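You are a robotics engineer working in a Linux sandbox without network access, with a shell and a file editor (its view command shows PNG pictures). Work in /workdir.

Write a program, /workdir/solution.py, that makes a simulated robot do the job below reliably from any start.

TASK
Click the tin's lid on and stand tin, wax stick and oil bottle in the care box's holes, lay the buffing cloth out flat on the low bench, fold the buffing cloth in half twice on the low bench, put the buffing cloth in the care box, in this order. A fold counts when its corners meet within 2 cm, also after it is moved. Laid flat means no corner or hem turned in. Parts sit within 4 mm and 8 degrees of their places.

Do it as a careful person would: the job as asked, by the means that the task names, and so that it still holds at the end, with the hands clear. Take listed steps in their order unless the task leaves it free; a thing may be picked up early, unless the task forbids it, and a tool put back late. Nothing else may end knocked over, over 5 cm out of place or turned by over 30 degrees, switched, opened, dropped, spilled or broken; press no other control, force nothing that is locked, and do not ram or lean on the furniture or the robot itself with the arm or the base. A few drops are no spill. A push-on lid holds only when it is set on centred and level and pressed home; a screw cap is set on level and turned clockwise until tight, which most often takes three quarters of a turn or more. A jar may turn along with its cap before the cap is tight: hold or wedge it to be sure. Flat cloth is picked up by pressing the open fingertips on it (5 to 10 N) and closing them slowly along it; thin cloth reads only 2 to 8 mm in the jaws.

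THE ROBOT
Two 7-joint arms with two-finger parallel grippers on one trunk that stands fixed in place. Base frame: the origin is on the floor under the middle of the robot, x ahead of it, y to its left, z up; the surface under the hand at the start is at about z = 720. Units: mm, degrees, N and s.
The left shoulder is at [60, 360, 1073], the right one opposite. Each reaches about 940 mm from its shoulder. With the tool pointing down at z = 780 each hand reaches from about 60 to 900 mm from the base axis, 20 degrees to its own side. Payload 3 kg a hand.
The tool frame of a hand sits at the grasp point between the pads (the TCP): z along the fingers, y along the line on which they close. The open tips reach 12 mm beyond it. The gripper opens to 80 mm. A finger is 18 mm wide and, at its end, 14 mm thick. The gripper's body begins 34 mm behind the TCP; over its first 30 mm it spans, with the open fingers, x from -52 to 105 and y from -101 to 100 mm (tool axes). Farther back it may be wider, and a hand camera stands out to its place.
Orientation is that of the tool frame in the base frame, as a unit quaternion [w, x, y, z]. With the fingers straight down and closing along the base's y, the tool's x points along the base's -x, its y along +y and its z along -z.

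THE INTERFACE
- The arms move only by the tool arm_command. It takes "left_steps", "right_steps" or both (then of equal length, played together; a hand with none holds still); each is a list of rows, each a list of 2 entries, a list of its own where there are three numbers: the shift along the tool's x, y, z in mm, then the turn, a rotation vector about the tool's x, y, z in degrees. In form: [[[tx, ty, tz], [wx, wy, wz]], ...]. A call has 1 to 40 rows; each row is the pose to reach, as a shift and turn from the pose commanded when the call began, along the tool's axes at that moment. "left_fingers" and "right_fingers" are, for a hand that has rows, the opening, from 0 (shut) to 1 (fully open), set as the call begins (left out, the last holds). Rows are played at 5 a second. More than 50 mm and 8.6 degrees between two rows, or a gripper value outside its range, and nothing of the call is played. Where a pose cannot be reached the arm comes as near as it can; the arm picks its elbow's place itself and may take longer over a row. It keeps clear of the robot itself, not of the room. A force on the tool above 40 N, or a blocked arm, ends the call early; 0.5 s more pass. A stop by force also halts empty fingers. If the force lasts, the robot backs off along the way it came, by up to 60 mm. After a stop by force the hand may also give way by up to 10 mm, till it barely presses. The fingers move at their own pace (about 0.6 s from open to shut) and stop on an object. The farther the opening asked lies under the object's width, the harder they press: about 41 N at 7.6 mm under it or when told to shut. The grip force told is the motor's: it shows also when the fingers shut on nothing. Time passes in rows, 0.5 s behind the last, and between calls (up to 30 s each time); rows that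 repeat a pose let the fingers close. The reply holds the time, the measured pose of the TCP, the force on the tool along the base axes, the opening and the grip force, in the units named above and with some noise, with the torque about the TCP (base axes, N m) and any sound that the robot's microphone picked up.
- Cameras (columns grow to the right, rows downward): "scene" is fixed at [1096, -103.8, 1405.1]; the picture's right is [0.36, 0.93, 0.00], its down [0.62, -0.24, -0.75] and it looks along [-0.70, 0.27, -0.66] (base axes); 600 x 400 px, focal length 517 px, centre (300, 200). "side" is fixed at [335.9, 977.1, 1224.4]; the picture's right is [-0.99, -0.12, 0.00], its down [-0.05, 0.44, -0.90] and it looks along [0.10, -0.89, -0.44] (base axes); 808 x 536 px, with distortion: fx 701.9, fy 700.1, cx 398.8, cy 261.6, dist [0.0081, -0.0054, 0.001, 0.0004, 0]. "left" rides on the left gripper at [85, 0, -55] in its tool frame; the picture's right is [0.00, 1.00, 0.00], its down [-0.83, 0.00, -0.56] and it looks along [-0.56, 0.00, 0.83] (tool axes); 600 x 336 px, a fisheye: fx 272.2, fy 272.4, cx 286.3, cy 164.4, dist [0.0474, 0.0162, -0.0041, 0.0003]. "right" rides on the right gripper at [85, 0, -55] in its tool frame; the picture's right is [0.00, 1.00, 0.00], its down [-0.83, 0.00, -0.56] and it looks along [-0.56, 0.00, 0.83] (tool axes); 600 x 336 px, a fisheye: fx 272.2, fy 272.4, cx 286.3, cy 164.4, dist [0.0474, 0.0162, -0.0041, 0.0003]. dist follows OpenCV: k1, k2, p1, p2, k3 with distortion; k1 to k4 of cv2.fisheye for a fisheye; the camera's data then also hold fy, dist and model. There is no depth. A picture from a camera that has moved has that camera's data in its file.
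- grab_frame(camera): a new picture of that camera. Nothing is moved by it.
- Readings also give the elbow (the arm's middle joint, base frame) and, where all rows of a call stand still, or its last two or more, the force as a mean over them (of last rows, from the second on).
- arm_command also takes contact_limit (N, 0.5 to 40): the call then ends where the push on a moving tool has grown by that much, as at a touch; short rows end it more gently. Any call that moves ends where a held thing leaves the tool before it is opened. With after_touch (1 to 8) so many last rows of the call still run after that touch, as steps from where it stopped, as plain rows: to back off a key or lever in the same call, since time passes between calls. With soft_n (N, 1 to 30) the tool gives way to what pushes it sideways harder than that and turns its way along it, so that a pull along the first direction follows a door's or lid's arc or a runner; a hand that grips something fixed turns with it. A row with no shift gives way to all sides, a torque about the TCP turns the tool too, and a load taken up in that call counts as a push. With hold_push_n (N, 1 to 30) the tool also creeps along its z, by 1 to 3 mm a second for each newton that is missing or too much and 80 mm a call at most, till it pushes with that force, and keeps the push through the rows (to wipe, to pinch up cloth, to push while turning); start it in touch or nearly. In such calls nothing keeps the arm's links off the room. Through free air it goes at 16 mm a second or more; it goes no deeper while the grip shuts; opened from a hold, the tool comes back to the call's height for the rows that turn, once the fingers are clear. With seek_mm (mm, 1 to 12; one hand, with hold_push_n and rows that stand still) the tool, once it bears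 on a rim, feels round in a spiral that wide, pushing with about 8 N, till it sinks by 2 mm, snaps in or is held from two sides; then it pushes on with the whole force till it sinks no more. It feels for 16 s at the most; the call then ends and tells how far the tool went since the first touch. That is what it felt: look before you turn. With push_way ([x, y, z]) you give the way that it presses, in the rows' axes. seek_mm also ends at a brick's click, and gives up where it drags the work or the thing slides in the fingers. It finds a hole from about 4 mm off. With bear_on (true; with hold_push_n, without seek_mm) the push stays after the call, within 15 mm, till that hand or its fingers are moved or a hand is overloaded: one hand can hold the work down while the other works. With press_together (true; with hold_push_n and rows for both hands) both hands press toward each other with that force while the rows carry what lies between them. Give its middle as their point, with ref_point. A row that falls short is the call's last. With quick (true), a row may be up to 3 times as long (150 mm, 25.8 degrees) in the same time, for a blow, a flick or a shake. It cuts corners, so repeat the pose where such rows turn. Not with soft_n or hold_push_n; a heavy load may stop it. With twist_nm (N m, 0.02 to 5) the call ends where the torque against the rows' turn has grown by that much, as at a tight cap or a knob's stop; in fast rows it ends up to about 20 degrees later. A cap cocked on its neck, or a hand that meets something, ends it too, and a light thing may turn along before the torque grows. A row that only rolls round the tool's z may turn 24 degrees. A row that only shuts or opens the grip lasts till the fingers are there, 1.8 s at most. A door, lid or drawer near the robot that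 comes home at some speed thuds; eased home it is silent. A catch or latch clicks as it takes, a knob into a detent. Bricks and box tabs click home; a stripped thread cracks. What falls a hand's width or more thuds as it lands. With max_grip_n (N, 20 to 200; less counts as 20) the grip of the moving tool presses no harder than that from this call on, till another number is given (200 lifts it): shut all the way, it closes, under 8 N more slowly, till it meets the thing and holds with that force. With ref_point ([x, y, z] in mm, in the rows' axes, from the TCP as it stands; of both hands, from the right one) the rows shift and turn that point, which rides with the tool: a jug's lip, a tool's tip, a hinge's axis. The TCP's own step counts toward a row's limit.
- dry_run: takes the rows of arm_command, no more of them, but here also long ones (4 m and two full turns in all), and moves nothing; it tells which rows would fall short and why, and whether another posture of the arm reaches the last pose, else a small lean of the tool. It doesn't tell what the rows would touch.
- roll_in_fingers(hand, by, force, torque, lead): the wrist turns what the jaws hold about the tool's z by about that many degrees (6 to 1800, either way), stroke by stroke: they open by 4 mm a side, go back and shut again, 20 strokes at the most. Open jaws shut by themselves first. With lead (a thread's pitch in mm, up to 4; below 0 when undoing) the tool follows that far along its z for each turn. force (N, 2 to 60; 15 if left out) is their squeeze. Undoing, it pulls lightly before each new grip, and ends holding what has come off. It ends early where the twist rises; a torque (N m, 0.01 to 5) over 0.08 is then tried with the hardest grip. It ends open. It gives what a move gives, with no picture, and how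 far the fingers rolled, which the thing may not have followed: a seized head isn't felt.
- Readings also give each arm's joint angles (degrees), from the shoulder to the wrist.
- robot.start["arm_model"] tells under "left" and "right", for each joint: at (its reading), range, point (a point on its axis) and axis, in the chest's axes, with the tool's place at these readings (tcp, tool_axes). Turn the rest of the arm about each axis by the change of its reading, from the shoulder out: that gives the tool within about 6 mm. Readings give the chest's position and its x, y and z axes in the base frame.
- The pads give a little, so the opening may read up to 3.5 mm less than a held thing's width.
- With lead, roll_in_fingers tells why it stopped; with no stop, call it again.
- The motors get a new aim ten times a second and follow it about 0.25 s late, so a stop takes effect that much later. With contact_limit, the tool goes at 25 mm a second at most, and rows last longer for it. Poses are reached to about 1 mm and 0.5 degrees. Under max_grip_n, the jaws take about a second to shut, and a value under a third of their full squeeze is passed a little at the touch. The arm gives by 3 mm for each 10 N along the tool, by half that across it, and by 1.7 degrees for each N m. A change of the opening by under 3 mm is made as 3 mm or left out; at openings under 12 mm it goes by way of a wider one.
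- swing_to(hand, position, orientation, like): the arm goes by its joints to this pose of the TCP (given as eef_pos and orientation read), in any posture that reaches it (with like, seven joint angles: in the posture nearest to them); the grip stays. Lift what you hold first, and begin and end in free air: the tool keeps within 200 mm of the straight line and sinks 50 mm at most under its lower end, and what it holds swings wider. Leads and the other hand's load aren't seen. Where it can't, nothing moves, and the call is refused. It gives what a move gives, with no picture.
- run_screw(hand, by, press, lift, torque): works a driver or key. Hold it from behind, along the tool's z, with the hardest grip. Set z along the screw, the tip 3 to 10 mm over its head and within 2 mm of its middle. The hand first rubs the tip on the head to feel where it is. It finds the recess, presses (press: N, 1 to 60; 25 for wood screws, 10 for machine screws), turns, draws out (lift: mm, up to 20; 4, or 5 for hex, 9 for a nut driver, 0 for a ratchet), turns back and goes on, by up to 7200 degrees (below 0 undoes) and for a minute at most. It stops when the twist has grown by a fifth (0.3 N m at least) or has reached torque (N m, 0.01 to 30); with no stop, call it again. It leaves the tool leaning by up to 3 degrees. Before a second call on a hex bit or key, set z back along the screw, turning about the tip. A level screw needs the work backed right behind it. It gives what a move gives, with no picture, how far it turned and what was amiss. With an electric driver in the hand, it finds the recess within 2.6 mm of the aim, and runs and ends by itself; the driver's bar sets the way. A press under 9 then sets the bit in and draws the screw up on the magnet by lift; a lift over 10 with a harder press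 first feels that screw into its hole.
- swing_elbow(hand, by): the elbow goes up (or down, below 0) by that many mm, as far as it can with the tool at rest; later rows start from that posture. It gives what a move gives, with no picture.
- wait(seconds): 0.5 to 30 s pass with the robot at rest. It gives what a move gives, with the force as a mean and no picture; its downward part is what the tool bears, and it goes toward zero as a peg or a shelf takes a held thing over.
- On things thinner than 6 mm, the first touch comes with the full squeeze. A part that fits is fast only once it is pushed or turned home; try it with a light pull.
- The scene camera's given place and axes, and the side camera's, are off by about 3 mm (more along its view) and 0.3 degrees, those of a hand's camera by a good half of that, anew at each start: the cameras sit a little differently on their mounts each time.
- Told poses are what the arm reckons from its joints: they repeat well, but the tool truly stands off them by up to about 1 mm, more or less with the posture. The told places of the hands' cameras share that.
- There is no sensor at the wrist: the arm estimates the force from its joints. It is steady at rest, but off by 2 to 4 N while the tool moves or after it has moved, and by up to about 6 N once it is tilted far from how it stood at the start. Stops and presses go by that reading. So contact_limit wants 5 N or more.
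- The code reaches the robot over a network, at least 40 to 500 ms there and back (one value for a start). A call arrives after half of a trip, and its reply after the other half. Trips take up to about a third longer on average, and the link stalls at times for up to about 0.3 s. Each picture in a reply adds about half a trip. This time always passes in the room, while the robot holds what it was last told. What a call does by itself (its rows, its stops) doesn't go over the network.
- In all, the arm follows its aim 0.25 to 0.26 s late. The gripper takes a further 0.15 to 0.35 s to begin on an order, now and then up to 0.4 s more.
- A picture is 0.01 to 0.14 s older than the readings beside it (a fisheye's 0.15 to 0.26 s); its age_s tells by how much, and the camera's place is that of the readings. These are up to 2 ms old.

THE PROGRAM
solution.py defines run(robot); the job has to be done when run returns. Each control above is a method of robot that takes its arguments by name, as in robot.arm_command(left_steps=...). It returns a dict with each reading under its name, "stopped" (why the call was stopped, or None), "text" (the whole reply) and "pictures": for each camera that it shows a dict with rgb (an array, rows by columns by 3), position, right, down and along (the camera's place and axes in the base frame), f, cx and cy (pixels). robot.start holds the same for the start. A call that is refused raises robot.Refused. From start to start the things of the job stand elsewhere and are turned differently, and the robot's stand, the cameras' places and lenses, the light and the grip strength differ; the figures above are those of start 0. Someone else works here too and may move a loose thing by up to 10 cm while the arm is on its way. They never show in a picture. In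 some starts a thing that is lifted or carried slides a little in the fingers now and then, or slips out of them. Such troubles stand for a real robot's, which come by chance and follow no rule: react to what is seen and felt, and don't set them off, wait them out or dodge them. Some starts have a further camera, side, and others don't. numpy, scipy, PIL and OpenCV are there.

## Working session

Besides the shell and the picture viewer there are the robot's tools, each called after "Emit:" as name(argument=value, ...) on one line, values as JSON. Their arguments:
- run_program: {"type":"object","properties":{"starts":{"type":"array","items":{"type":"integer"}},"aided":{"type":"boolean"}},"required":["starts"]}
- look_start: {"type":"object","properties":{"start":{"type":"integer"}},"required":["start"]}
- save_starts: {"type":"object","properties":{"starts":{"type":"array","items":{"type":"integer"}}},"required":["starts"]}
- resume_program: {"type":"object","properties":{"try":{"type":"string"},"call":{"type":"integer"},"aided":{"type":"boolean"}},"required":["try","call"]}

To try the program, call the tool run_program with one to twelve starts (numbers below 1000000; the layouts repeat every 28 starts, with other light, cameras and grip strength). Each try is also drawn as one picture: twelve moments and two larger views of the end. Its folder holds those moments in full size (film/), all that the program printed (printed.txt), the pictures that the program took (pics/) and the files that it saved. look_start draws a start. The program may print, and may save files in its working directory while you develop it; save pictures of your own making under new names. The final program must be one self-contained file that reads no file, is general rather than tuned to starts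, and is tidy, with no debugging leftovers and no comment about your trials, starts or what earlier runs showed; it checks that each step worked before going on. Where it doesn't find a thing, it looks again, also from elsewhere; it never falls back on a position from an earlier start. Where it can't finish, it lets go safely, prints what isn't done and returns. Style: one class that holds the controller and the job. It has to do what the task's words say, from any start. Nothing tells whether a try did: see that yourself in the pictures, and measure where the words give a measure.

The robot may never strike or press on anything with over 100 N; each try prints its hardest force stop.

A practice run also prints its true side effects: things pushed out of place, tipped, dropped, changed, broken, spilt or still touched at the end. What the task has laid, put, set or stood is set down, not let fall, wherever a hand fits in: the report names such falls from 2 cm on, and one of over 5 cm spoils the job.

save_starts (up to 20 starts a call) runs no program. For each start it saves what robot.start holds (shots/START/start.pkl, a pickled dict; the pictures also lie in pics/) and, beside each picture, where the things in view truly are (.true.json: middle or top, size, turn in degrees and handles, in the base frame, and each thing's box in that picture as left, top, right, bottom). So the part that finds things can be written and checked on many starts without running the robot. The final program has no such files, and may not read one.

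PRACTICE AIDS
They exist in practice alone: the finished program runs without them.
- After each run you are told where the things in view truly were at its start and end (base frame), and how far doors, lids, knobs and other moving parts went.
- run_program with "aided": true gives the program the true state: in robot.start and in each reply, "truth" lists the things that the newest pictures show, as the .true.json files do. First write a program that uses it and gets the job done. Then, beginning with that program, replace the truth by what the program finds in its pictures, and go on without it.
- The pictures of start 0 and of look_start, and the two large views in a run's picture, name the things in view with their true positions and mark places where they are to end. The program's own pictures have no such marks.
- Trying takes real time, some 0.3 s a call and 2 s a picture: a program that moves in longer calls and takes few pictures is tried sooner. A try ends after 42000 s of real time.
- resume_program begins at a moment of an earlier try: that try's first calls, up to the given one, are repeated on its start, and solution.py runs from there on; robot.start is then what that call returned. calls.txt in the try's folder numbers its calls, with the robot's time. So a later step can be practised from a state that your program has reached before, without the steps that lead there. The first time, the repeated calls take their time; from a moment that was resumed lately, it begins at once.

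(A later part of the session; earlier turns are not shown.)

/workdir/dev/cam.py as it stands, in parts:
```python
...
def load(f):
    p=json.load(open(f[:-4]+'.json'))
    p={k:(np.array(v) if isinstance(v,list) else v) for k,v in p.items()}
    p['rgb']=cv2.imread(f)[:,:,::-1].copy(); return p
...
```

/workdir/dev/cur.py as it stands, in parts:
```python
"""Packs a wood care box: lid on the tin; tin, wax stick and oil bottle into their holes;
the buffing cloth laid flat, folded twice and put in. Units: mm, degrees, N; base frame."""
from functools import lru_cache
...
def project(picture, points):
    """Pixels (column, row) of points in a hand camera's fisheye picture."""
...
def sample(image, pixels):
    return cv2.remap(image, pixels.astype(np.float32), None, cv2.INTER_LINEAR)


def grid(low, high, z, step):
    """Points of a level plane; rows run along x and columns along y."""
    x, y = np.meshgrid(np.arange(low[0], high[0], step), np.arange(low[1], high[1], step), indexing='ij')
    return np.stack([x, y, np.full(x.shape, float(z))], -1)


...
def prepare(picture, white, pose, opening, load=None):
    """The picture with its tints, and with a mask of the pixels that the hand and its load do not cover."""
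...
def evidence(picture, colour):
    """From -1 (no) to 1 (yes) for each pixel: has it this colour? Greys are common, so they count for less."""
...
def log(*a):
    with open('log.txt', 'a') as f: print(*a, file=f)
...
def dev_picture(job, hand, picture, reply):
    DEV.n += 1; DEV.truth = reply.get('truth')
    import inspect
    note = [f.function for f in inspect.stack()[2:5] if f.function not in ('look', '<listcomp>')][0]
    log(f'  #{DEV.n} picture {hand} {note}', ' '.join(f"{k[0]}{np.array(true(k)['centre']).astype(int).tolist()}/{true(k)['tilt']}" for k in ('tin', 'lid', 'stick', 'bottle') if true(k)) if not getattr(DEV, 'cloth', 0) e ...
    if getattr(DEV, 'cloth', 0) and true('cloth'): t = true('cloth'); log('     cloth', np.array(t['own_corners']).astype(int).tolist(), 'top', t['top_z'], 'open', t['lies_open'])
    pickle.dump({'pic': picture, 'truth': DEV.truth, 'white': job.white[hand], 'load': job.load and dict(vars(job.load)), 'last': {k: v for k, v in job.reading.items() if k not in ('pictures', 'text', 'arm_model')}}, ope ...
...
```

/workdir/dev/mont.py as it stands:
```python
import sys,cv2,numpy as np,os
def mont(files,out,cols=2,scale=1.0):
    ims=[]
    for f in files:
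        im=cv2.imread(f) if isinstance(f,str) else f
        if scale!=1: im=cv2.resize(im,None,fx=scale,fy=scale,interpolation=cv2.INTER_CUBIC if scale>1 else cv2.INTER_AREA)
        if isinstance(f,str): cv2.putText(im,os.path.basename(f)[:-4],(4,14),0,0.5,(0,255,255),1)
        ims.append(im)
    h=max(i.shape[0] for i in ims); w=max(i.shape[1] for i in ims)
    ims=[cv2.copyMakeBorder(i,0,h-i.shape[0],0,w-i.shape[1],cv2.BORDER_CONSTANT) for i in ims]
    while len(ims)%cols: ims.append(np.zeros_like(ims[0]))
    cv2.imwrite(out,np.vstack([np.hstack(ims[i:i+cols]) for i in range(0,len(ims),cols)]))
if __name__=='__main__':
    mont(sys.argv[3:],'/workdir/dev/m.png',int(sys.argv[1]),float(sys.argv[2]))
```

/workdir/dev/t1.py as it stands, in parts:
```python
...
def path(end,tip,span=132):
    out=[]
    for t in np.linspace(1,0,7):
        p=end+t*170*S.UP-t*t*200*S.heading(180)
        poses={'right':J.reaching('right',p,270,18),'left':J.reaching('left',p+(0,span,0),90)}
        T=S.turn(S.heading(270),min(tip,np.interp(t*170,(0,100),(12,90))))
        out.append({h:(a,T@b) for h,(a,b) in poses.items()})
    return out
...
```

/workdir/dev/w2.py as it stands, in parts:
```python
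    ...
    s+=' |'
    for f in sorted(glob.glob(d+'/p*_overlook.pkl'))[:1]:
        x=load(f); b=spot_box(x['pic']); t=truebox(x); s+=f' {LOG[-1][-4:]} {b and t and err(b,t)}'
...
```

```bash
cd /workdir; grep -vE "^  #[0-9]+ [lr] " runs/072_start227/log.txt | sed -n 1,75p | cut -c1-190; grep -n "left the tool" runs/072_start227/log.txt | cut -c1-260 | head -3; sed -n 1,186p src/d_see.py
```

```text
  #3 picture left overlook t[410, 188, 754]/0 l[488, 188, 743]/0 s[322, 234, 730]/90 b[600, 188, 783]/0
    spot 0.48
  #5 picture left find_box t[410, 188, 754]/0 l[488, 188, 743]/0 s[322, 234, 730]/90 b[600, 188, 783]/0
  #7 picture left find_box t[410, 188, 754]/0 l[488, 188, 743]/0 s[322, 234, 730]/90 b[600, 188, 783]/0
  #9 picture left find_box t[410, 188, 754]/0 l[488, 188, 743]/0 s[322, 234, 730]/90 b[600, 188, 783]/0
box [499.7 -30.7   0. ] -0.0 camera [0.7 0.9] contrast 0.83
  #14 picture left survey t[410, 188, 754]/0 l[488, 188, 743]/0 s[322, 234, 730]/90 b[600, 188, 783]/0
  #17 picture left survey t[410, 188, 754]/0 l[488, 188, 743]/0 s[322, 234, 730]/90 b[600, 188, 783]/0
  #20 picture left survey t[410, 188, 754]/0 l[488, 188, 743]/0 s[322, 234, 730]/90 b[600, 188, 783]/0
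    survey lid [487.4 186.8 743.5] tilt 0 az 101 match 0.88 err [-0.6 -1.2  0.5] true tilt 0
    survey bottle [600.5 186.6 784.2] tilt 0 az -128 match 0.25 err [ 0.5 -1.4  1.2] true tilt 0
    survey open tin [409.1 186.6 753.1] tilt 0 az 86 match 0.43 err [-0.9 -1.4 -0.9] true tilt 0
    survey stick [318.9 233.8 730.9] tilt 84 az -173 match 0.38 err [-3.1 -0.2  0.9] true tilt 90
   chose 3 gap 8.0 side 135
  #23 picture left pick t[410, 188, 754]/0 l[488, 188, 743]/0 s[322, 234, 730]/90 b[600, 188, 783]/0
    confirm lid [488.1 186.9 743. ] tilt 0 az 90 match 0.98 err [ 0.1 -1.1  0. ] true tilt 0
   chose 0 gap 8.0 side 135
  #30 picture left close_tin t[410, 188, 754]/0 l[409, 188, 838]/0 s[322, 234, 730]/90 b[600, 188, 783]/0
    confirm open tin [409.9 186.7 754. ] tilt 0 az 88 match 0.60 err [-0.1 -1.3  0. ] true tilt 0
   lid touch [-0.2 -0.2  1.2]
   lid pressed [ 0.6 -0.3 -0.4] snap
   chose 5 gap 3.0 side 117
  #38 picture left stow t[435, 85, 808]/1 l[435, 85, 824]/1 s[322, 234, 730]/90 b[600, 188, 783]/0
    box check [1.2 0.3 0. ] contrast 0.80
   insert tin [ 0.5 -0.4 -0.1]
  #45 picture left stow t[435, 85, 760]/0 l[435, 85, 775]/0 s[322, 234, 730]/90 b[600, 188, 783]/0
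    confirm tin [435.2  83.9 762. ] tilt 0 az -10 match 0.97 err [ 0.2 -1.1  2. ] true tilt 0
  #49 picture left survey t[435, 85, 760]/0 l[435, 85, 775]/0 s[322, 234, 730]/90 b[600, 188, 783]/0
  #52 picture left survey t[435, 85, 760]/0 l[435, 85, 775]/0 s[322, 234, 730]/90 b[600, 188, 783]/0
    survey stick [321.5 233.5 729.4] tilt 91 az -174 match 0.45 err [-0.5 -0.5 -0.6] true tilt 90
  #55 picture left survey t[435, 85, 760]/0 l[435, 85, 775]/0 s[322, 234, 730]/90 b[600, 188, 783]/0
  #58 picture left survey t[435, 85, 760]/0 l[435, 85, 775]/0 s[322, 234, 730]/90 b[600, 188, 783]/0
    survey stick [321.3 233.8 730.4] tilt 90 az -174 match 0.46 err [-0.7 -0.2  0.4] true tilt 90
   chose 0 gap 3.0 side 186
   chose 25 gap 8.0 side 145
  #64 picture right pick t[435, 85, 760]/0 l[435, 85, 775]/0 s[322, 234, 730]/90 b[600, 188, 783]/0
    confirm stick [321.4 234.3 730.4] tilt 90 az -174 match 0.60 err [-0.6  0.3  0.4] true tilt 90
  #77 picture left survey t[435, 85, 760]/0 l[435, 85, 775]/0 s[745, 18, 730]/90 b[600, 188, 783]/0
  #80 picture left survey t[435, 85, 760]/0 l[435, 85, 775]/0 s[745, 18, 730]/90 b[600, 188, 783]/0
  #83 picture left survey t[435, 85, 760]/0 l[435, 85, 775]/0 s[745, 18, 730]/90 b[600, 188, 783]/0
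    survey stick [743.3  18.1 731.6] tilt 89 az 145 match 0.44 err [-1.7  0.1  1.6] true tilt 90
  #86 picture left survey t[435, 85, 760]/0 l[435, 85, 775]/0 s[745, 18, 730]/90 b[600, 188, 783]/0
  #89 picture left survey t[435, 85, 760]/0 l[435, 85, 775]/0 s[745, 18, 730]/90 b[600, 188, 783]/0
  #92 picture left survey t[435, 85, 760]/0 l[435, 85, 775]/0 s[745, 18, 730]/90 b[600, 188, 783]/0
    survey stick [744.   17.7 730.4] tilt 89 az 145 match 0.44 err [-1.  -0.3  0.4] true tilt 90
   chose 0 gap 3.0 side 145
   chose 0 gap 8.0 side 55
  #96 picture left pick t[435, 85, 760]/0 l[435, 85, 775]/0 s[745, 18, 730]/90 b[600, 188, 783]/0
    confirm stick [745.2  17.3 730.4] tilt 89 az 144 match 0.65 err [ 0.2 -0.7  0.4] true tilt 90
ERROR the stick is not in the fingers
  #107 picture left find_box t[435, 85, 760]/0 l[435, 85, 775]/0 s[794, 48, 730]/90 b[600, 188, 783]/0
  #109 picture left find_box t[435, 85, 760]/0 l[435, 85, 775]/0 s[794, 48, 730]/90 b[600, 188, 783]/0
  #111 picture left find_box t[435, 85, 760]/0 l[435, 85, 775]/0 s[794, 48, 730]/90 b[600, 188, 783]/0
box [499.9 -30.6   0. ] -0.1 camera [0.4 0.1] contrast 0.84
  #114 picture left survey t[435, 85, 760]/0 l[435, 85, 775]/0 s[794, 48, 730]/90 b[600, 188, 783]/0
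  #117 picture left survey t[435, 85, 760]/0 l[435, 85, 775]/0 s[794, 48, 730]/90 b[600, 188, 783]/0
  #120 picture left survey t[435, 85, 760]/0 l[435, 85, 775]/0 s[794, 48, 730]/90 b[600, 188, 783]/0
    survey stick [796.4  46.  729.3] tilt 89 az 148 match 0.16 err [ 2.4 -2.  -0.7] true tilt 90
  #123 picture left survey t[435, 85, 760]/0 l[435, 85, 775]/0 s[794, 48, 730]/90 b[600, 188, 783]/0
  #126 picture left survey t[435, 85, 760]/0 l[435, 85, 775]/0 s[794, 48, 730]/90 b[600, 188, 783]/0
    survey stick [794.1  47.6 731.4] tilt 89 az 148 match 0.40 err [ 0.1 -0.4  1.4] true tilt 90
  #129 picture left survey t[435, 85, 760]/0 l[435, 85, 775]/0 s[794, 48, 730]/90 b[600, 188, 783]/0
  #132 picture left survey t[435, 85, 760]/0 l[435, 85, 775]/0 s[794, 48, 730]/90 b[600, 188, 783]/0
    survey stick [794.4  47.7 729.7] tilt 89 az 147 match 0.42 err [ 0.4 -0.3 -0.3] true tilt 90
  #135 picture left survey t[435, 85, 760]/0 l[435, 85, 775]/0 s[794, 48, 730]/90 b[600, 188, 783]/0
  #138 picture left survey t[435, 85, 760]/0 l[435, 85, 775]/0 s[794, 48, 730]/90 b[600, 188, 783]/0
    survey stick [794.   47.4 730.8] tilt 89 az 147 match 0.41 err [ 0.  -0.6  0.8] true tilt 90
   chose 0 gap 3.0 side 147
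   chose 27 gap 8.0 side 55
  #142 picture left pick t[435, 85, 760]/0 l[435, 85, 775]/0 s[794, 48, 730]/90 b[600, 188, 783]/0
    confirm stick [794.1  48.1 730.8] tilt 89 az 147 match 0.67 err [0.1 0.1 0.8] true tilt 90
  #156 picture left survey t[435, 85, 760]/0 l[435, 85, 775]/0 s[776, 120, 751]/0 b[600, 188, 783]/0
  #159 picture left survey t[435, 85, 760]/0 l[435, 85, 775]/0 s[776, 120, 751]/0 b[600, 188, 783]/0
  #162 picture left survey t[435, 85, 760]/0 l[435, 85, 775]/0 s[776, 120, 751]/0 b[600, 188, 783]/0
    survey stick [776.1 118.7 751.6] tilt 0 az 146 match 0.28 err [ 0.1 -1.3  0.6] true tilt 0
197:  #188 l t=249.7 rt=656 n=10  at [595. 166. 885.] err [22.9 80.5 29.2] 0.3 F [ 0.  0. -0.] op 0.0 J [13, 19, 7, 123, -4, 38, 8] stopped in row 4 (left hand): the held thing left the tool; the commanded pose is now the measured one 
198:ERROR stopped in row 4 (left hand): the held thing left the tool; the commanded pose is now the measured one


def tint(rgb):
    """log(red / green) and log(blue / green) of each pixel."""
    logs = np.log(cv2.GaussianBlur(rgb.astype(np.float32), (0, 0), 0.6) + 6)
    return logs[..., [0, 2]] - logs[..., 1:2]


def bench_tint(picture):
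    """The tint of the bench's wood in this camera: the commonest warm one among the light pixels on the bench."""
    pixels = project(picture, grid((350, -300), (900, 700), BENCH, 8))
    tints, light = sample(tint(picture['rgb']), pixels), sample(picture['rgb'], pixels).mean(2)
    seen = (light > 0) & (pixels[..., 1] < 220)
    tints = tints[seen & (light >= np.median(light[seen]))]
    warm = tints[tints[:, 0] - tints[:, 1] >= np.median(tints[:, 0] - tints[:, 1])]
    return np.median(warm, 0)


def prepare(picture, white, pose, opening, load=None):
    """The picture with its tints, and with a mask of the pixels that the hand and its load do not cover."""
    clear = np.zeros(picture['rgb'].shape[:2], np.float32)
    clear[2:-25, 2:-2] = 1
    covers = [[(x, side * (opening / 2 + y), z) for x in (-10, 10)
               for y, z in ((0, 12), (13, 12), (0, -8), (28, -22), (28, -34), (12, -34))] for side in (-1, 1)]
    for points in covers + ([outside(load.name, load)] if load else []):
        hull = cv2.convexHull(project(picture, np.array(points) @ pose[1].T + pose[0]).round().astype(np.int32))
        cv2.fillConvexPoly(clear, hull, 0)
        cv2.polylines(clear, [hull], True, 0, 13)
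    return dict(picture, clear=clear, tint=tint(picture['rgb']) - white)


def evidence(picture, colour):
    """From -1 (no) to 1 (yes) for each pixel: has it this colour? Greys are common, so they count for less."""
    if colour not in picture:
        u, v = picture['tint'][..., 0], picture['tint'][..., 1]
        if colour in ('grey', 'mirror'):
            doubt = np.clip(-0.5 * (u + 0.025), -0.012, 0.012) if colour == 'grey' else 0
            margin = np.minimum(0.24 - np.hypot(u + 0.07, v - 0.07), doubt)
        else:
            hue, tolerance, least = COLOURS[colour]
            saturation = np.hypot(u, v)
            off = np.abs(wrap(np.degrees(np.arctan2(v, u)) - hue))
            margin = np.minimum(saturation - least, np.radians(tolerance - off) * saturation)
        picture[colour] = (np.clip(margin / 0.04, -1, 1) * picture['clear']).astype(np.float32)
    return picture[colour]


@lru_cache(maxsize=None)
def surface(name, step):
    """Points on a thing, about its middle, with their normals (as long as their areas) and colours."""
    points, normals, colours = [], [], []
    r0, z0 = 0, 0
    for r1, z1, colour in PROFILES[name]:
        rings = int(np.ceil(np.hypot(r1 - r0, z1 - z0) / step))
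        for t in (np.arange(rings) + 0.5) / rings:
            r, z = r0 + t * (r1 - r0), z0 + t * (z1 - z0)
            count = 4 * int(np.ceil(r * 1.8 / step))
            for k in np.arange(count) + 0.5:
                if name == 'stick':
                    side, along = divmod(4 * k / count, 1)
                    out = heading(90 * side)
                    point, girth = r * (out + (2 * along - 1) * heading(90 * side + 90)), 8 * r
                else:
                    out = heading(360 * k / count)
                    point, girth = r * out, 2 * np.pi * r
                points.append(point + (z - height(name) / 2) * UP)
                normals.append(((z1 - z0) * out + (r0 - r1) * UP) * girth / count / rings)
                colours.append(colour)
        r0, z0 = r1, z1
    return np.array(points, np.float32), np.array(normals, np.float32), np.array(colours)


def height(name):
    return PROFILES[name][-1][1]


def radius(name):
    return PROFILES[name][0][0]


def outside(name, pose, step=4):
    return surface(name, step)[0] @ pose.axes.T + pose.middle


def tilt(pose):
    return np.degrees(np.arccos(np.clip(pose.axes[2, 2], -1, 1)))


def terrain(box, points):
    """Height of the bench, the board or the box under these points."""
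    x, y = np.moveaxis((points - box.middle) @ box.axes, -1, 0)[:2]
    z = np.where((abs(x) < 135) & (abs(y - 50) < 220), BOARD, BENCH)
    z = np.where((abs(x) < 120) & (abs(y) < 157.5), RIM, z)
    z = np.where((abs(x) < 112) & (abs(y + 37) < 112.5), FLOOR, z)
    z = np.where((abs(x) < 112) & (abs(y - 116) < 33.5), INSERT, z)
    for hole_x, hole_y, half in HOLES.values():
        z = np.where(np.hypot(x - hole_x, y - hole_y) < half + 5, FLOOR, z)
    return z


def squat(name):
    return height(name) < 2 * radius(name)


def matcher(name, pictures, step, others=None, box=None, above=0):
    """A function that rates many poses of a thing at once: their scores, and those of a perfect match.
    What other things cover, or what is not above a height, does not count. With a box given, a pose must rest."""
    points, normals, colours = surface(name, step)
    kinds, kind = np.unique(colours, return_inverse=True)
    views = []
    for picture in pictures:
        covered = np.zeros_like(picture['clear'])
        for other, pose in (others or {}).items():
            hull = cv2.convexHull(project(picture, outside(other, pose)).round().astype(np.int32))
            cv2.fillConvexPoly(covered, hull, 1)
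            cv2.polylines(covered, [hull], True, 1, 3)
        images = [np.minimum(evidence(picture, k), 1 - 1.2 * covered) if box else evidence(picture, k) * (1 - covered)
                  for k in kinds]
        stack = np.vstack([cv2.GaussianBlur(image, (0, 0), 0.3 + 0.3 * step) for image in images])
        views.append((picture, stack, picture['clear'] * (1 - covered)))

    def rate(middles, axes):
        axes = axes.astype(np.float32).transpose(0, 2, 1)
        where, facing = points @ axes + middles[:, None].astype(np.float32), normals @ axes
        facing *= where[..., 2:] > above
        score, best = 0, 0
        for picture, stack, clear in views:
            rows, columns = clear.shape
            sight = picture['position'].astype(np.float32) - where
            distance = np.linalg.norm(picture['position'] - middles, axis=1, keepdims=True)
            area = np.maximum(np.einsum('ijk,ijk->ij', facing, sight), 0) * picture['f'] ** 2 / distance ** 3
            pixels = np.clip(project(picture, where), 0, (columns - 1, rows - 1)).astype(np.float32)
            best += (area * sample(clear, pixels)).sum(1)
            pixels[..., 1] += rows * kind
            score += (area * sample(stack, pixels)).sum(1)
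        if box:
            gaps = np.sort(where[:, ::3, 2] - terrain(box, where[:, ::3]), axis=1)
            score -= 0.02 * best * (np.clip(gaps[:, 0] - 5, 0, 20) + np.clip(-gaps[:, gaps.shape[1] // 12] - 4, 0, 20))
        return score, best
    return rate


def climb(rate, middle, axes, spread, rounds=14, count=50):
    """The best pose nearby; spread gives the mm along and the degrees about x, y and z that are searched."""
    random = np.random.default_rng(0)
    mean, covariance = np.zeros(6), np.eye(6)
    for _ in range(rounds):
        tries = random.multivariate_normal(mean, covariance, count)
        steps = tries * spread
        turns = Rotation.from_rotvec(steps[:, 3:], degrees=True).as_matrix()
        good = tries[np.argsort(-rate(middle + steps[:, :3], turns @ axes)[0])[:count // 5]]
        covariance = 0.4 * covariance + 0.6 * (good - mean).T @ (good - mean) / len(good)
        mean = good.mean(0)
    mean = mean * spread
    middle, axes = middle + mean[:3], Rotation.from_rotvec(mean[3:], degrees=True).as_matrix() @ axes
    score, best = (value[0] for value in rate(middle[None], axes[None]))
    return SimpleNamespace(middle=middle, axes=axes, score=score, match=score / max(best, 100))


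def search(name, pictures, box, others):
    """Finds a thing, standing, leaning or lying, in pictures taken from two places or more."""
    plane = grid(box.middle - (230, 230, 0), box.middle + (400, 650, 0), BOARD + 15, 3)
    peaks = []
    for colour in TELLTALES[name]:
        for picture in pictures[:2]:
            heat = np.maximum(sample(evidence(picture, colour), project(picture, plane)), 0)
            heat = cv2.GaussianBlur(heat, (0, 0), 3)
            spots = np.argwhere((heat == cv2.dilate(heat, np.ones((13, 13)))) & (heat > 0.15))
            peaks += [plane[i, j] for i, j in sorted(spots, key=lambda s: -heat[s[0], s[1]])[:10]]
    random = np.random.default_rng(0)
    rough, rate = matcher(name, pictures, 8, others, box), matcher(name, pictures, 4, others, box)
    found = []
    for lean in (0, 30, 90, 180) if squat(name) else (0, 90):
        guesses = []
        for peak in peaks:
            axes = Rotation.from_euler('ZY', [(a, lean) for a in random.uniform(0, 360, 150)], degrees=True).as_matrix()
            middles = peak + random.normal(0, 0.12 * height(name) + 6, (150, 3))
            middles[:, 2] = terrain(box, middles) + (radius(name) if lean == 90 else height(name) / 2)
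            score = rough(middles, axes)[0]
            guesses.append((score.max(), middles[score.argmax()], axes[score.argmax()]))
        for _, middle, axes in sorted(guesses, key=lambda guess: -guess[0])[:3]:
            pose = climb(rate, middle, axes, (6, 6, 4, 12, 12, 20) if lean % 180 else (6, 6, 4, 0, 0, 20))
            if lean == 0 or (tilt(pose) > 15 if squat(name) else 50 < tilt(pose) < 130):
                found.append((pose.score * (1.15 if lean == 0 else 1), pose))
    return max(found, key=lambda entry: entry[0], default=(0, None))[1]
```

```bash
cd /workdir; sed -n 190,300p runs/072_start227/log.txt | grep -vE "picture left (survey|find_box)" | cut -c1-170 | grep -vE "^  #[0-9]+ [lr] .*n=([4-9]|1[0-9]) " | head -60; ls runs/072_start227/*pick.pkl
```

```text
  #183 picture left pick t[435, 85, 760]/0 l[435, 85, 775]/0 s[509, 86, 774]/0 b[600, 188, 783]/0
    confirm bottle [600.9 187.1 783. ] tilt 0 az -135 match 0.36 err [ 0.9 -0.9  0. ] true tilt 0
  #184 l t=244.6 rt=643 n=3  at [601. 187. 834.] err [ 0.  -0.3 -0.2] 0.1 F [0. 1. 0.] op 54.0 J [12, 25, 6, 123, -5, 32, 6]  
  #186 l t=248.0 rt=651 n=3  at [601. 187. 801.] err [0.  0.  0.1] 0.0 F [-0. -1.  1.] op 33.4 J [12, 29, 5, 122, -5, 28, 6]  
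   chose 0 gap 3.0 side 165
ERROR stopped in row 4 (left hand): the held thing left the tool; the commanded pose is now the measured one
  #189 l t=250.8 rt=658 n=3  at [595. 166. 885.] err [-0.1 -0.1  0. ] 0.1 F [-0. -0. -0.] op 0.0 J [13, 19, 7, 123, -4, 38, 8]  
  #189 r t=250.8 rt=658 n=3  at [ 500. -360. 1100.] err [0.1 0.3 0.1] 0.5 F [2. 2. 1.] op 50.2 J [2, -20, -2, 135, 0, 64, 1]  
  #190 l t=252.3 rt=661 n=3  at [595. 166. 885.] err [-0.1 -0.1  0. ] 0.1 F [ 0. -0. -0.] op 9.9 J [13, 19, 7, 123, -4, 38, 8]  
  #191 l t=253.1 rt=662 n=1  at [595. 166. 900.] err [-0.2  0.3  0.1] 0.1 F [ 0.  0. -0.] op 9.9 J [13, 17, 7, 123, -3, 40, 7]  
  #192 r t=254.7 rt=665 n=3  at [ 500. -360. 1100.] err [0.  0.2 0.1] 0.5 F [2. 3. 0.] op 60.0 J [2, -20, -2, 135, 0, 65, 1]  
  #193 r t=255.4 rt=666 n=1  at [ 500. -360. 1100.] err [0.  0.2 0.1] 0.5 F [2. 3. 0.] op 60.0 J [2, -20, -2, 135, 0, 65, 1]  
box [499.8 -30.5   0. ] -0.1 camera [-0.2 -0.1] contrast 0.84
    survey bottle [532.7 189.5 755.1] tilt 90 az 178 match 0.28 err [-1.3 -0.5  0.1] true tilt 90
  #210 l t=278.7 rt=716 n=20  at [534. 195. 926.] err [-0.1 -0.3 -0.1] 0.2 F [ 0. -0.  0.] op 80.2 J [-4, 8, 28, 132, -30, 50, -55]  
  #213 l t=283.4 rt=726 n=20  at [527. 188. 927.] err [-0.3 -0.6  0.2] 0.1 F [ 0. -0. -0.] op 80.2 J [-3, 12, 21, 124, 5, 61, 25]  
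    survey bottle [533.5 189.7 753.8] tilt 95 az 178 match 0.35 err [-0.5 -0.3 -1.2] true tilt 90
  #218 l t=288.9 rt=738 n=2  at [583. 140. 950.] err [0.1 0.2 0.5] 0.1 F [ 0. -1. -2.] op 80.2 J [9, 41, 25, 79, -24, 107, -7]  
  #219 l t=291.0 rt=741 n=1 swing at [ 557.  149. 1000.] err [-0.1 -0.8 -0.5] 0.1 F [ 1. -0.  1.] op 80.2 J [36, 4, -13, 125, 1, 51, -8]  
  #224 l t=299.1 rt=755 n=20  at [528. 189. 925.] err [ 0.5  0.5 -0. ] 0.1 F [ 2. -0. -0.] op 80.2 J [34, 13, -18, 123, 14, 62, 18]  
    survey bottle [533.3 189.4 753.2] tilt 95 az 178 match 0.36 err [-0.7 -0.6 -1.8] true tilt 90
  #233 l t=311.9 rt=776 n=20  at [528. 189. 925.] err [0.2 0.7 0.2] 0.2 F [ 0. -1. -1.] op 80.2 J [28, 12, -11, 124, 12, 62, 20]  
    survey bottle [533.4 189.5 753.5] tilt 95 az 178 match 0.35 err [-0.6 -0.5 -1.5] true tilt 90
   chose 0 gap 3.0 side 178
   chose 1 gap 8.0 side 55
  #241 picture left pick t[435, 85, 760]/0 l[435, 85, 775]/0 s[509, 86, 774]/0 b[534, 190, 755]/90
    confirm bottle [534.9 189.3 753.5] tilt 95 az 178 match 0.40 err [ 0.9 -0.7 -1.5] true tilt 90
  #242 l t=321.6 rt=795 n=3  at [565. 189. 788.] err [ 0.7  0.6 -0.1] 0.2 F [ 0. -1.  0.] op 54.0 J [28, 28, -8, 129, 9, 24, 11]  
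  #243 l t=322.6 rt=796 n=2  at [564. 188. 788.] err [-0.4  0.   0. ] 0.2 F [ 1. -1.  0.] op 54.0 J [28, 28, -8, 130, 9, 23, 11]  
  #245 l t=326.0 rt=802 n=3  at [565. 188. 756.] err [0.  0.1 0. ] 0.4 F [ 1. -0.  1.] op 33.8 J [26, 32, -6, 128, 10, 20, 10]  
  #246 l t=331.9 rt=813 n=27  at [697. 144. 754.] err [-0.5 -0.7  1. ] 0.6 F [-1. -0. -1.] op 33.8 J [13, 48, 7, 96, -17, 35, -94]  
  #248 l t=335.0 rt=819 n=2  at [698. 144. 740.] err [-0.3  1.  -0.1] 0.0 F [ 0. -1. -0.] op 54.0 J [13, 50, 7, 95, -18, 34, -94]  
  #249 l t=336.3 rt=820 n=3  at [696. 142. 775.] err [-0.2  0.8 -0.2] 0.0 F [ 0. -1. -1.] op 54.0 J [12, 46, 8, 97, -17, 37, -94]  
  #255 l t=344.5 rt=833 n=20  at [709. 167. 911.] err [-0.2  0.5 -0.2] 0.1 F [ 1. -0.  0.] op 79.8 J [19, 44, -7, 75, 12, 79, 19]  
    survey bottle [710.5 171.5 737.9] tilt 95 az 53 match 0.31 err [ 0.5 -0.5 -0.1] true tilt 90
  #264 l t=356.3 rt=856 n=20  at [705. 172. 908.] err [-0.1  1.  -0.7] 0.1 F [0. 1. 0.] op 79.8 J [22, 43, -10, 77, 15, 79, 18]  
    survey bottle [710.5 171.6 737.9] tilt 95 az 52 match 0.31 err [ 0.5 -0.4 -0.1] true tilt 90
   chose 0 gap 3.0 side 52
   chose 32 gap 8.0 side 70
  #271 l t=365.0 rt=872 n=24  at [715. 179. 805.] err [-0.2  1.  -0. ] 0.1 F [ 1.  2. -0.] op 79.8 J [-1, 50, 15, 84, 11, 59, -125]  
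  #272 picture left pick t[435, 85, 760]/0 l[435, 85, 775]/0 s[509, 86, 774]/0 b[710, 172, 738]/90
    confirm bottle [707.7 166.5 737.9] tilt 95 az 55 match 0.09 err [-2.3 -5.5 -0.1] true tilt 90
ERROR the bottle is no longer in its place
  #273 l t=366.5 rt=876 n=3  at [715. 179. 805.] err [-0.2  1.   0.1] 0.1 F [ 1.  2. -1.] op 79.8 J [-1, 50, 15, 84, 11, 59, -125]  
  #273 r t=366.5 rt=876 n=3  at [ 500. -360. 1100.] err [ 0.3  0.4 -0.1] 0.5 F [3. 2. 0.] op 60.0 J [2, -20, -2, 135, 0, 64, 1]  
  #274 l t=367.6 rt=877 n=3  at [715. 178. 900.] err [-0.6  0.4 -0.3] 0.1 F [ 2. -1. -1.] op 79.8 J [-3, 42, 17, 85, 11, 66, -122]  
  #275 r t=369.0 rt=879 n=3  at [ 500. -360. 1100.] err [ 0.4  0.4 -0.2] 0.5 F [3. 2. 0.] op 69.9 J [2, -20, -2, 135, 0, 65, 1]  
  #276 r t=369.8 rt=880 n=1  at [ 500. -360. 1100.] err [ 0.4  0.4 -0.1] 0.5 F [3. 2. 0.] op 69.9 J [2, -20, -2, 135, 0, 65, 1]  
  #277 l t=375.9 rt=889 n=28  at [505.  86. 911.] err [-0.2  0.7  0.1] 0.2 F [-0.  1.  0.] op 79.8 J [42, 10, -10, 133, 2, 38, 85]  
box [499.7 -30.6   0. ] -0.1 camera [-0.   0.1] contrast 0.84
    survey bottle [712.  170.4 738.1] tilt 95 az 50 match 0.16 err [ 2.  -1.6  0.1] true tilt 90
  #293 l t=396.5 rt=935 n=20  at [713. 177. 909.] err [-0.2  1.  -0.6] 0.2 F [-0. -1.  0.] op 79.8 J [10, 36, 12, 92, -30, 60, -63]  
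  #296 l t=401.2 rt=945 n=20  at [707. 170. 910.] err [0.1 0.7 0.2] 0.2 F [ 1.  0. -1.] op 79.8 J [12, 43, 4, 76, 6, 78, 23]  
runs/072_start227/p023_pick.pkl
runs/072_start227/p064_pick.pkl
runs/072_start227/p096_pick.pkl
runs/072_start227/p142_pick.pkl
runs/072_start227/p165_pick.pkl
runs/072_start227/p183_pick.pkl
runs/072_start227/p241_pick.pkl
runs/072_start227/p272_pick.pkl
runs/072_start227/p322_pick.pkl
runs/072_start227/p372_pick.pkl
runs/072_start227/p423_pick.pkl
```

```bash
cd /workdir; cat > dev/tmp/v.py <<'E'
import sys,pickle; sys.path.insert(0,'/workdir/dev')
import numpy as np,cv2
exec(open('/workdir/dev/cur.py').read())
from mont import mont
from scipy.spatial.transform import Rotation
ims=[]
for f in sys.argv[1:]:
    d=pickle.load(open(f,'rb')); r=d['last']; w,x,y,z=r['left_orientation']
    pose=(np.array(r['left_eef_pos']),Rotation.from_quat([x,y,z,w]).as_matrix())
    p=prepare(d['pic'],d['white'],pose,r['left_opening'])
    ims.append(d['pic']['rgb'][:,:,::-1].copy())
    e=np.stack([evidence(p,k) for k in ('cap','grey','glass')],-1); e[...,1]*=3
    ims.append((np.clip(e,0,1)*255).astype(np.uint8))
mont(ims,'/workdir/dev/m.png',2,1.2)
E
cat src/[a-y]_*.py src/z_dev.py > dev/cur.py; python dev/tmp/v.py runs/072_start227/p241_pick.pkl runs/072_start227/p272_pick.pkl
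```

```text
(no output)
```

View /workdir/dev/m.png

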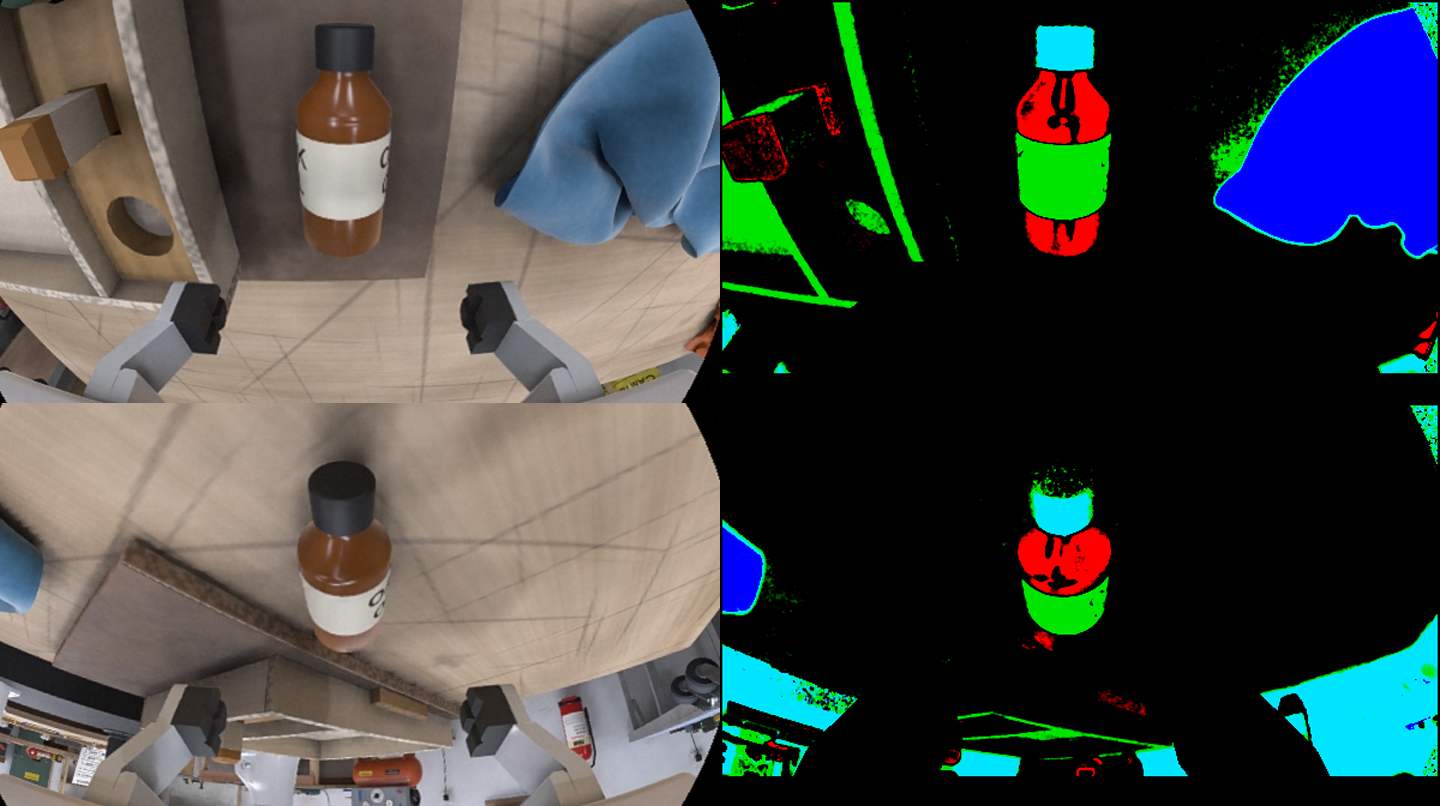

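```bash
cd /workdir; sed -n '468,476p;488p' runs/072_start239/log.txt | cut -c1-420; cat dev/errs.py | head -20; cat runs/072*/log.txt | grep -E "^ERROR" | sed -e 's/row [0-9]*/row N/' | cut -c1-110 | sort | uniq -c | sort -rn | head -20
```

```text
     cloth [[532, -153, 747], [517, -150, 750], [529, -153, 744], [531, -146, 746]] top 763.0 open 0.26
  == folded 175.0 [176. 166. 177. 172.] stray 10 TRUE spread 15 / 16 [[0, 0, 27], [-15, 3, 30], [-3, 0, 24], [-1, 7, 26]] top 763
  #279 l t=596.6 rt=2484 n=6  at [ 530. -159.  862.] err [ 0.1 -0.8  0.2] 0.3 F [-2.  0. -0.] op 80.0 J [37, 53, 22, 70, -29, 78, -26]  
  #280 picture left overlook 
     cloth [[532, -153, 747], [517, -150, 750], [529, -153, 744], [531, -146, 746]] top 763.0 open 0.26
  == spread 0.7
  == boxed
  #281 r t=599.9 rt=2494 n=1 swing at [ 500. -360. 1100.] err [0.  0.4 0. ] 0.0 F [ 2. -3.  0.] op 24.3 J [0, -20, 0, 136, 0, 64, 0]  
  #282 l t=601.2 rt=2497 n=3  at [ 529. -159.  866.] err [ -0.2  -0.6 -83.5] 0.3 F [-2.  0. -1.] op 80.0 J [37, 52, 22, 70, -29, 78, -26]  {'left hand out of reach, approached as far as the arm can': 'row 2 (row 2: the arm would meet the other arm; short by 39.0 mm and 0.0 degrees)'}
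  #290 l t=620.2 rt=2548 n=10  at [ 463.  -70. 1098.] err [13.3 65.  -0.8] 1.1 F [-1. -0. -0.] op 80.0 J [56, 22, -4, 83, -17, 99, -36]  {'left hand out of reach, approached as far as the arm can': 'row 7 (row 7: the arm would meet the other arm; short by 25.0 mm and 0.0 degrees)'}
import sys,re
pat=sys.argv[1]
for d in sys.argv[2:]:
    L=open(d+'/log.txt').read().split('\n'); last=None; stage=''
    n=0
    for i,l in enumerate(L):
        if '==' in l or 'sheet area' in l or 'handle' in l or 'apex' in l or 'span' in l or 'tidy' in l or 'smooth' in l: stage=l.strip()[:22]
        if l.startswith('ERROR') and re.search(pat,l):
            prev=[x for x in L[max(0,i-3):i] if x.startswith('  #')]
            key=(l[:30],stage)
            if key==last: continue
            last=key; n+=1
            if n>5: break
            p=[x for x in prev if 'reach' in x or 'stopped' in x] or prev
            print(d[-3:], stage,'|', l[6:28],'|', re.sub(r'rt=\d+ ','',p[-1].strip())[:190] if p else '')
    181 ERROR an arm fell short
    145 ERROR stopped in row N (left hand): the force on the tool passed its limit at 40 N (the readings are from afte
     19 ERROR no neighbouring corner came out
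      3 ERROR the cloth is no longer in its place
      3 ERROR the cloth cannot be taken by all its plies
      3 ERROR the bottle is no longer in its place
      3 ERROR stopped in row N (left hand): the held thing left the tool; the commanded pose is now the measured one
      3 ERROR (drop) an arm fell short
      2 ERROR the cloth was missed
      2 ERROR stopped in row N (left hand): the force on the tool passed its limit at 45 N (the readings are from afte
      2 ERROR (attempt) rise an arm fell short
      2 ERROR (attempt) park it found no way there; nothing moved
      2 ERROR (attempt) move an arm fell short
      1 ERROR the stick is not in the fingers
      1 ERROR the open tin was not found
      1 ERROR the open tin has been moved
      1 ERROR the lowest corner of the cloth was not caught
      1 ERROR the cloth is not folded evenly
      1 ERROR stopped in row N (right hand): the held thing left the tool; the commanded pose is now the measured one
      1 ERROR stopped in row N (left hand): the force on the tool passed its limit at 48 N (the readings are from afte
```

```bash
cd /workdir; cat > dev/stack.py <<'E'
"""close-ups of the corner stack: python dev/stack.py dirs -> list / montage"""
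import sys,pickle,glob,re; sys.path.insert(0,'/workdir/dev')
import numpy as np,cv2
exec(open('/workdir/dev/cur.py').read())
from mont import mont
def load(f):
    d=pickle.load(open(f,'rb')); r=d['last']
    t=[t for t in d['truth'] or [] if t['name']=='buffing cloth' and 'own_corners' in t]
    if not t: return None
    hand='left' if np.linalg.norm(np.array(r['left_eef_pos'])-d['pic']['position'])<110 else 'right'
    w,x,y,z=r[hand+'_orientation']
    pose=(np.array(r[hand+'_eef_pos']),Rotation.from_quat([x,y,z,w]).as_matrix())
    return prepare(d['pic'],d['white'],pose,r[hand+'_opening']),np.array(t[0]['own_corners'],float),t[0]
def closeups(dirs):
    for dd in dirs:
        for f in sorted(glob.glob(dd+'/p*_overlook.pkl')):
            L=load(f)
            if not L: continue
            p,K,t=L
            m=np.median(K,0)
            if t['lies_open']<0.32 and t['top_z']<775 and np.sort(np.linalg.norm(K-m,axis=1))[2]<40 and np.linalg.norm(p['position']-m)<235: yield f,p,K
if __name__=='__main__':
    ims=[]
    for f,p,K in closeups(sys.argv[1:]):
        m=np.median(K,0); z=K[:,2].max()-2; s=0.4
        pl=grid(m[:2]-(90,90),m[:2]+(30,30),z,s)
        g=np.log(sample(p['rgb'].astype(np.float32),project(p,pl))[...,1:].sum(2)+5)
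        c=sample(evidence(p,'cloth'),project(p,pl))>0
        g=cv2.GaussianBlur(g,(0,0),1.5)
        o=np.clip(128+(g-np.median(g[c]))*600,0,255).astype(np.uint8); o=cv2.cvtColor(o,cv2.COLOR_GRAY2BGR)
        o[~c]=(60,120,160)
        for k in K: cv2.circle(o,(int((k[1]-m[1]+90)/s),int((k[0]-m[0]+90)/s)),3,(0,0,255) if k[2]==K[:,2].max() else (0,255,0),-1)
        cv2.putText(o,f.split('/')[1][:3]+' '+f.split('/')[1][9:]+' '+f.split('/')[2][1:4],(3,14),0,0.5,(0,255,255),1)
        ims.append(o)
    print(len(ims)); mont(ims,'/workdir/dev/m.png',6,1)
E
python dev/stack.py runs/071* runs/072* runs/076* runs/077*
```

```text
14
```

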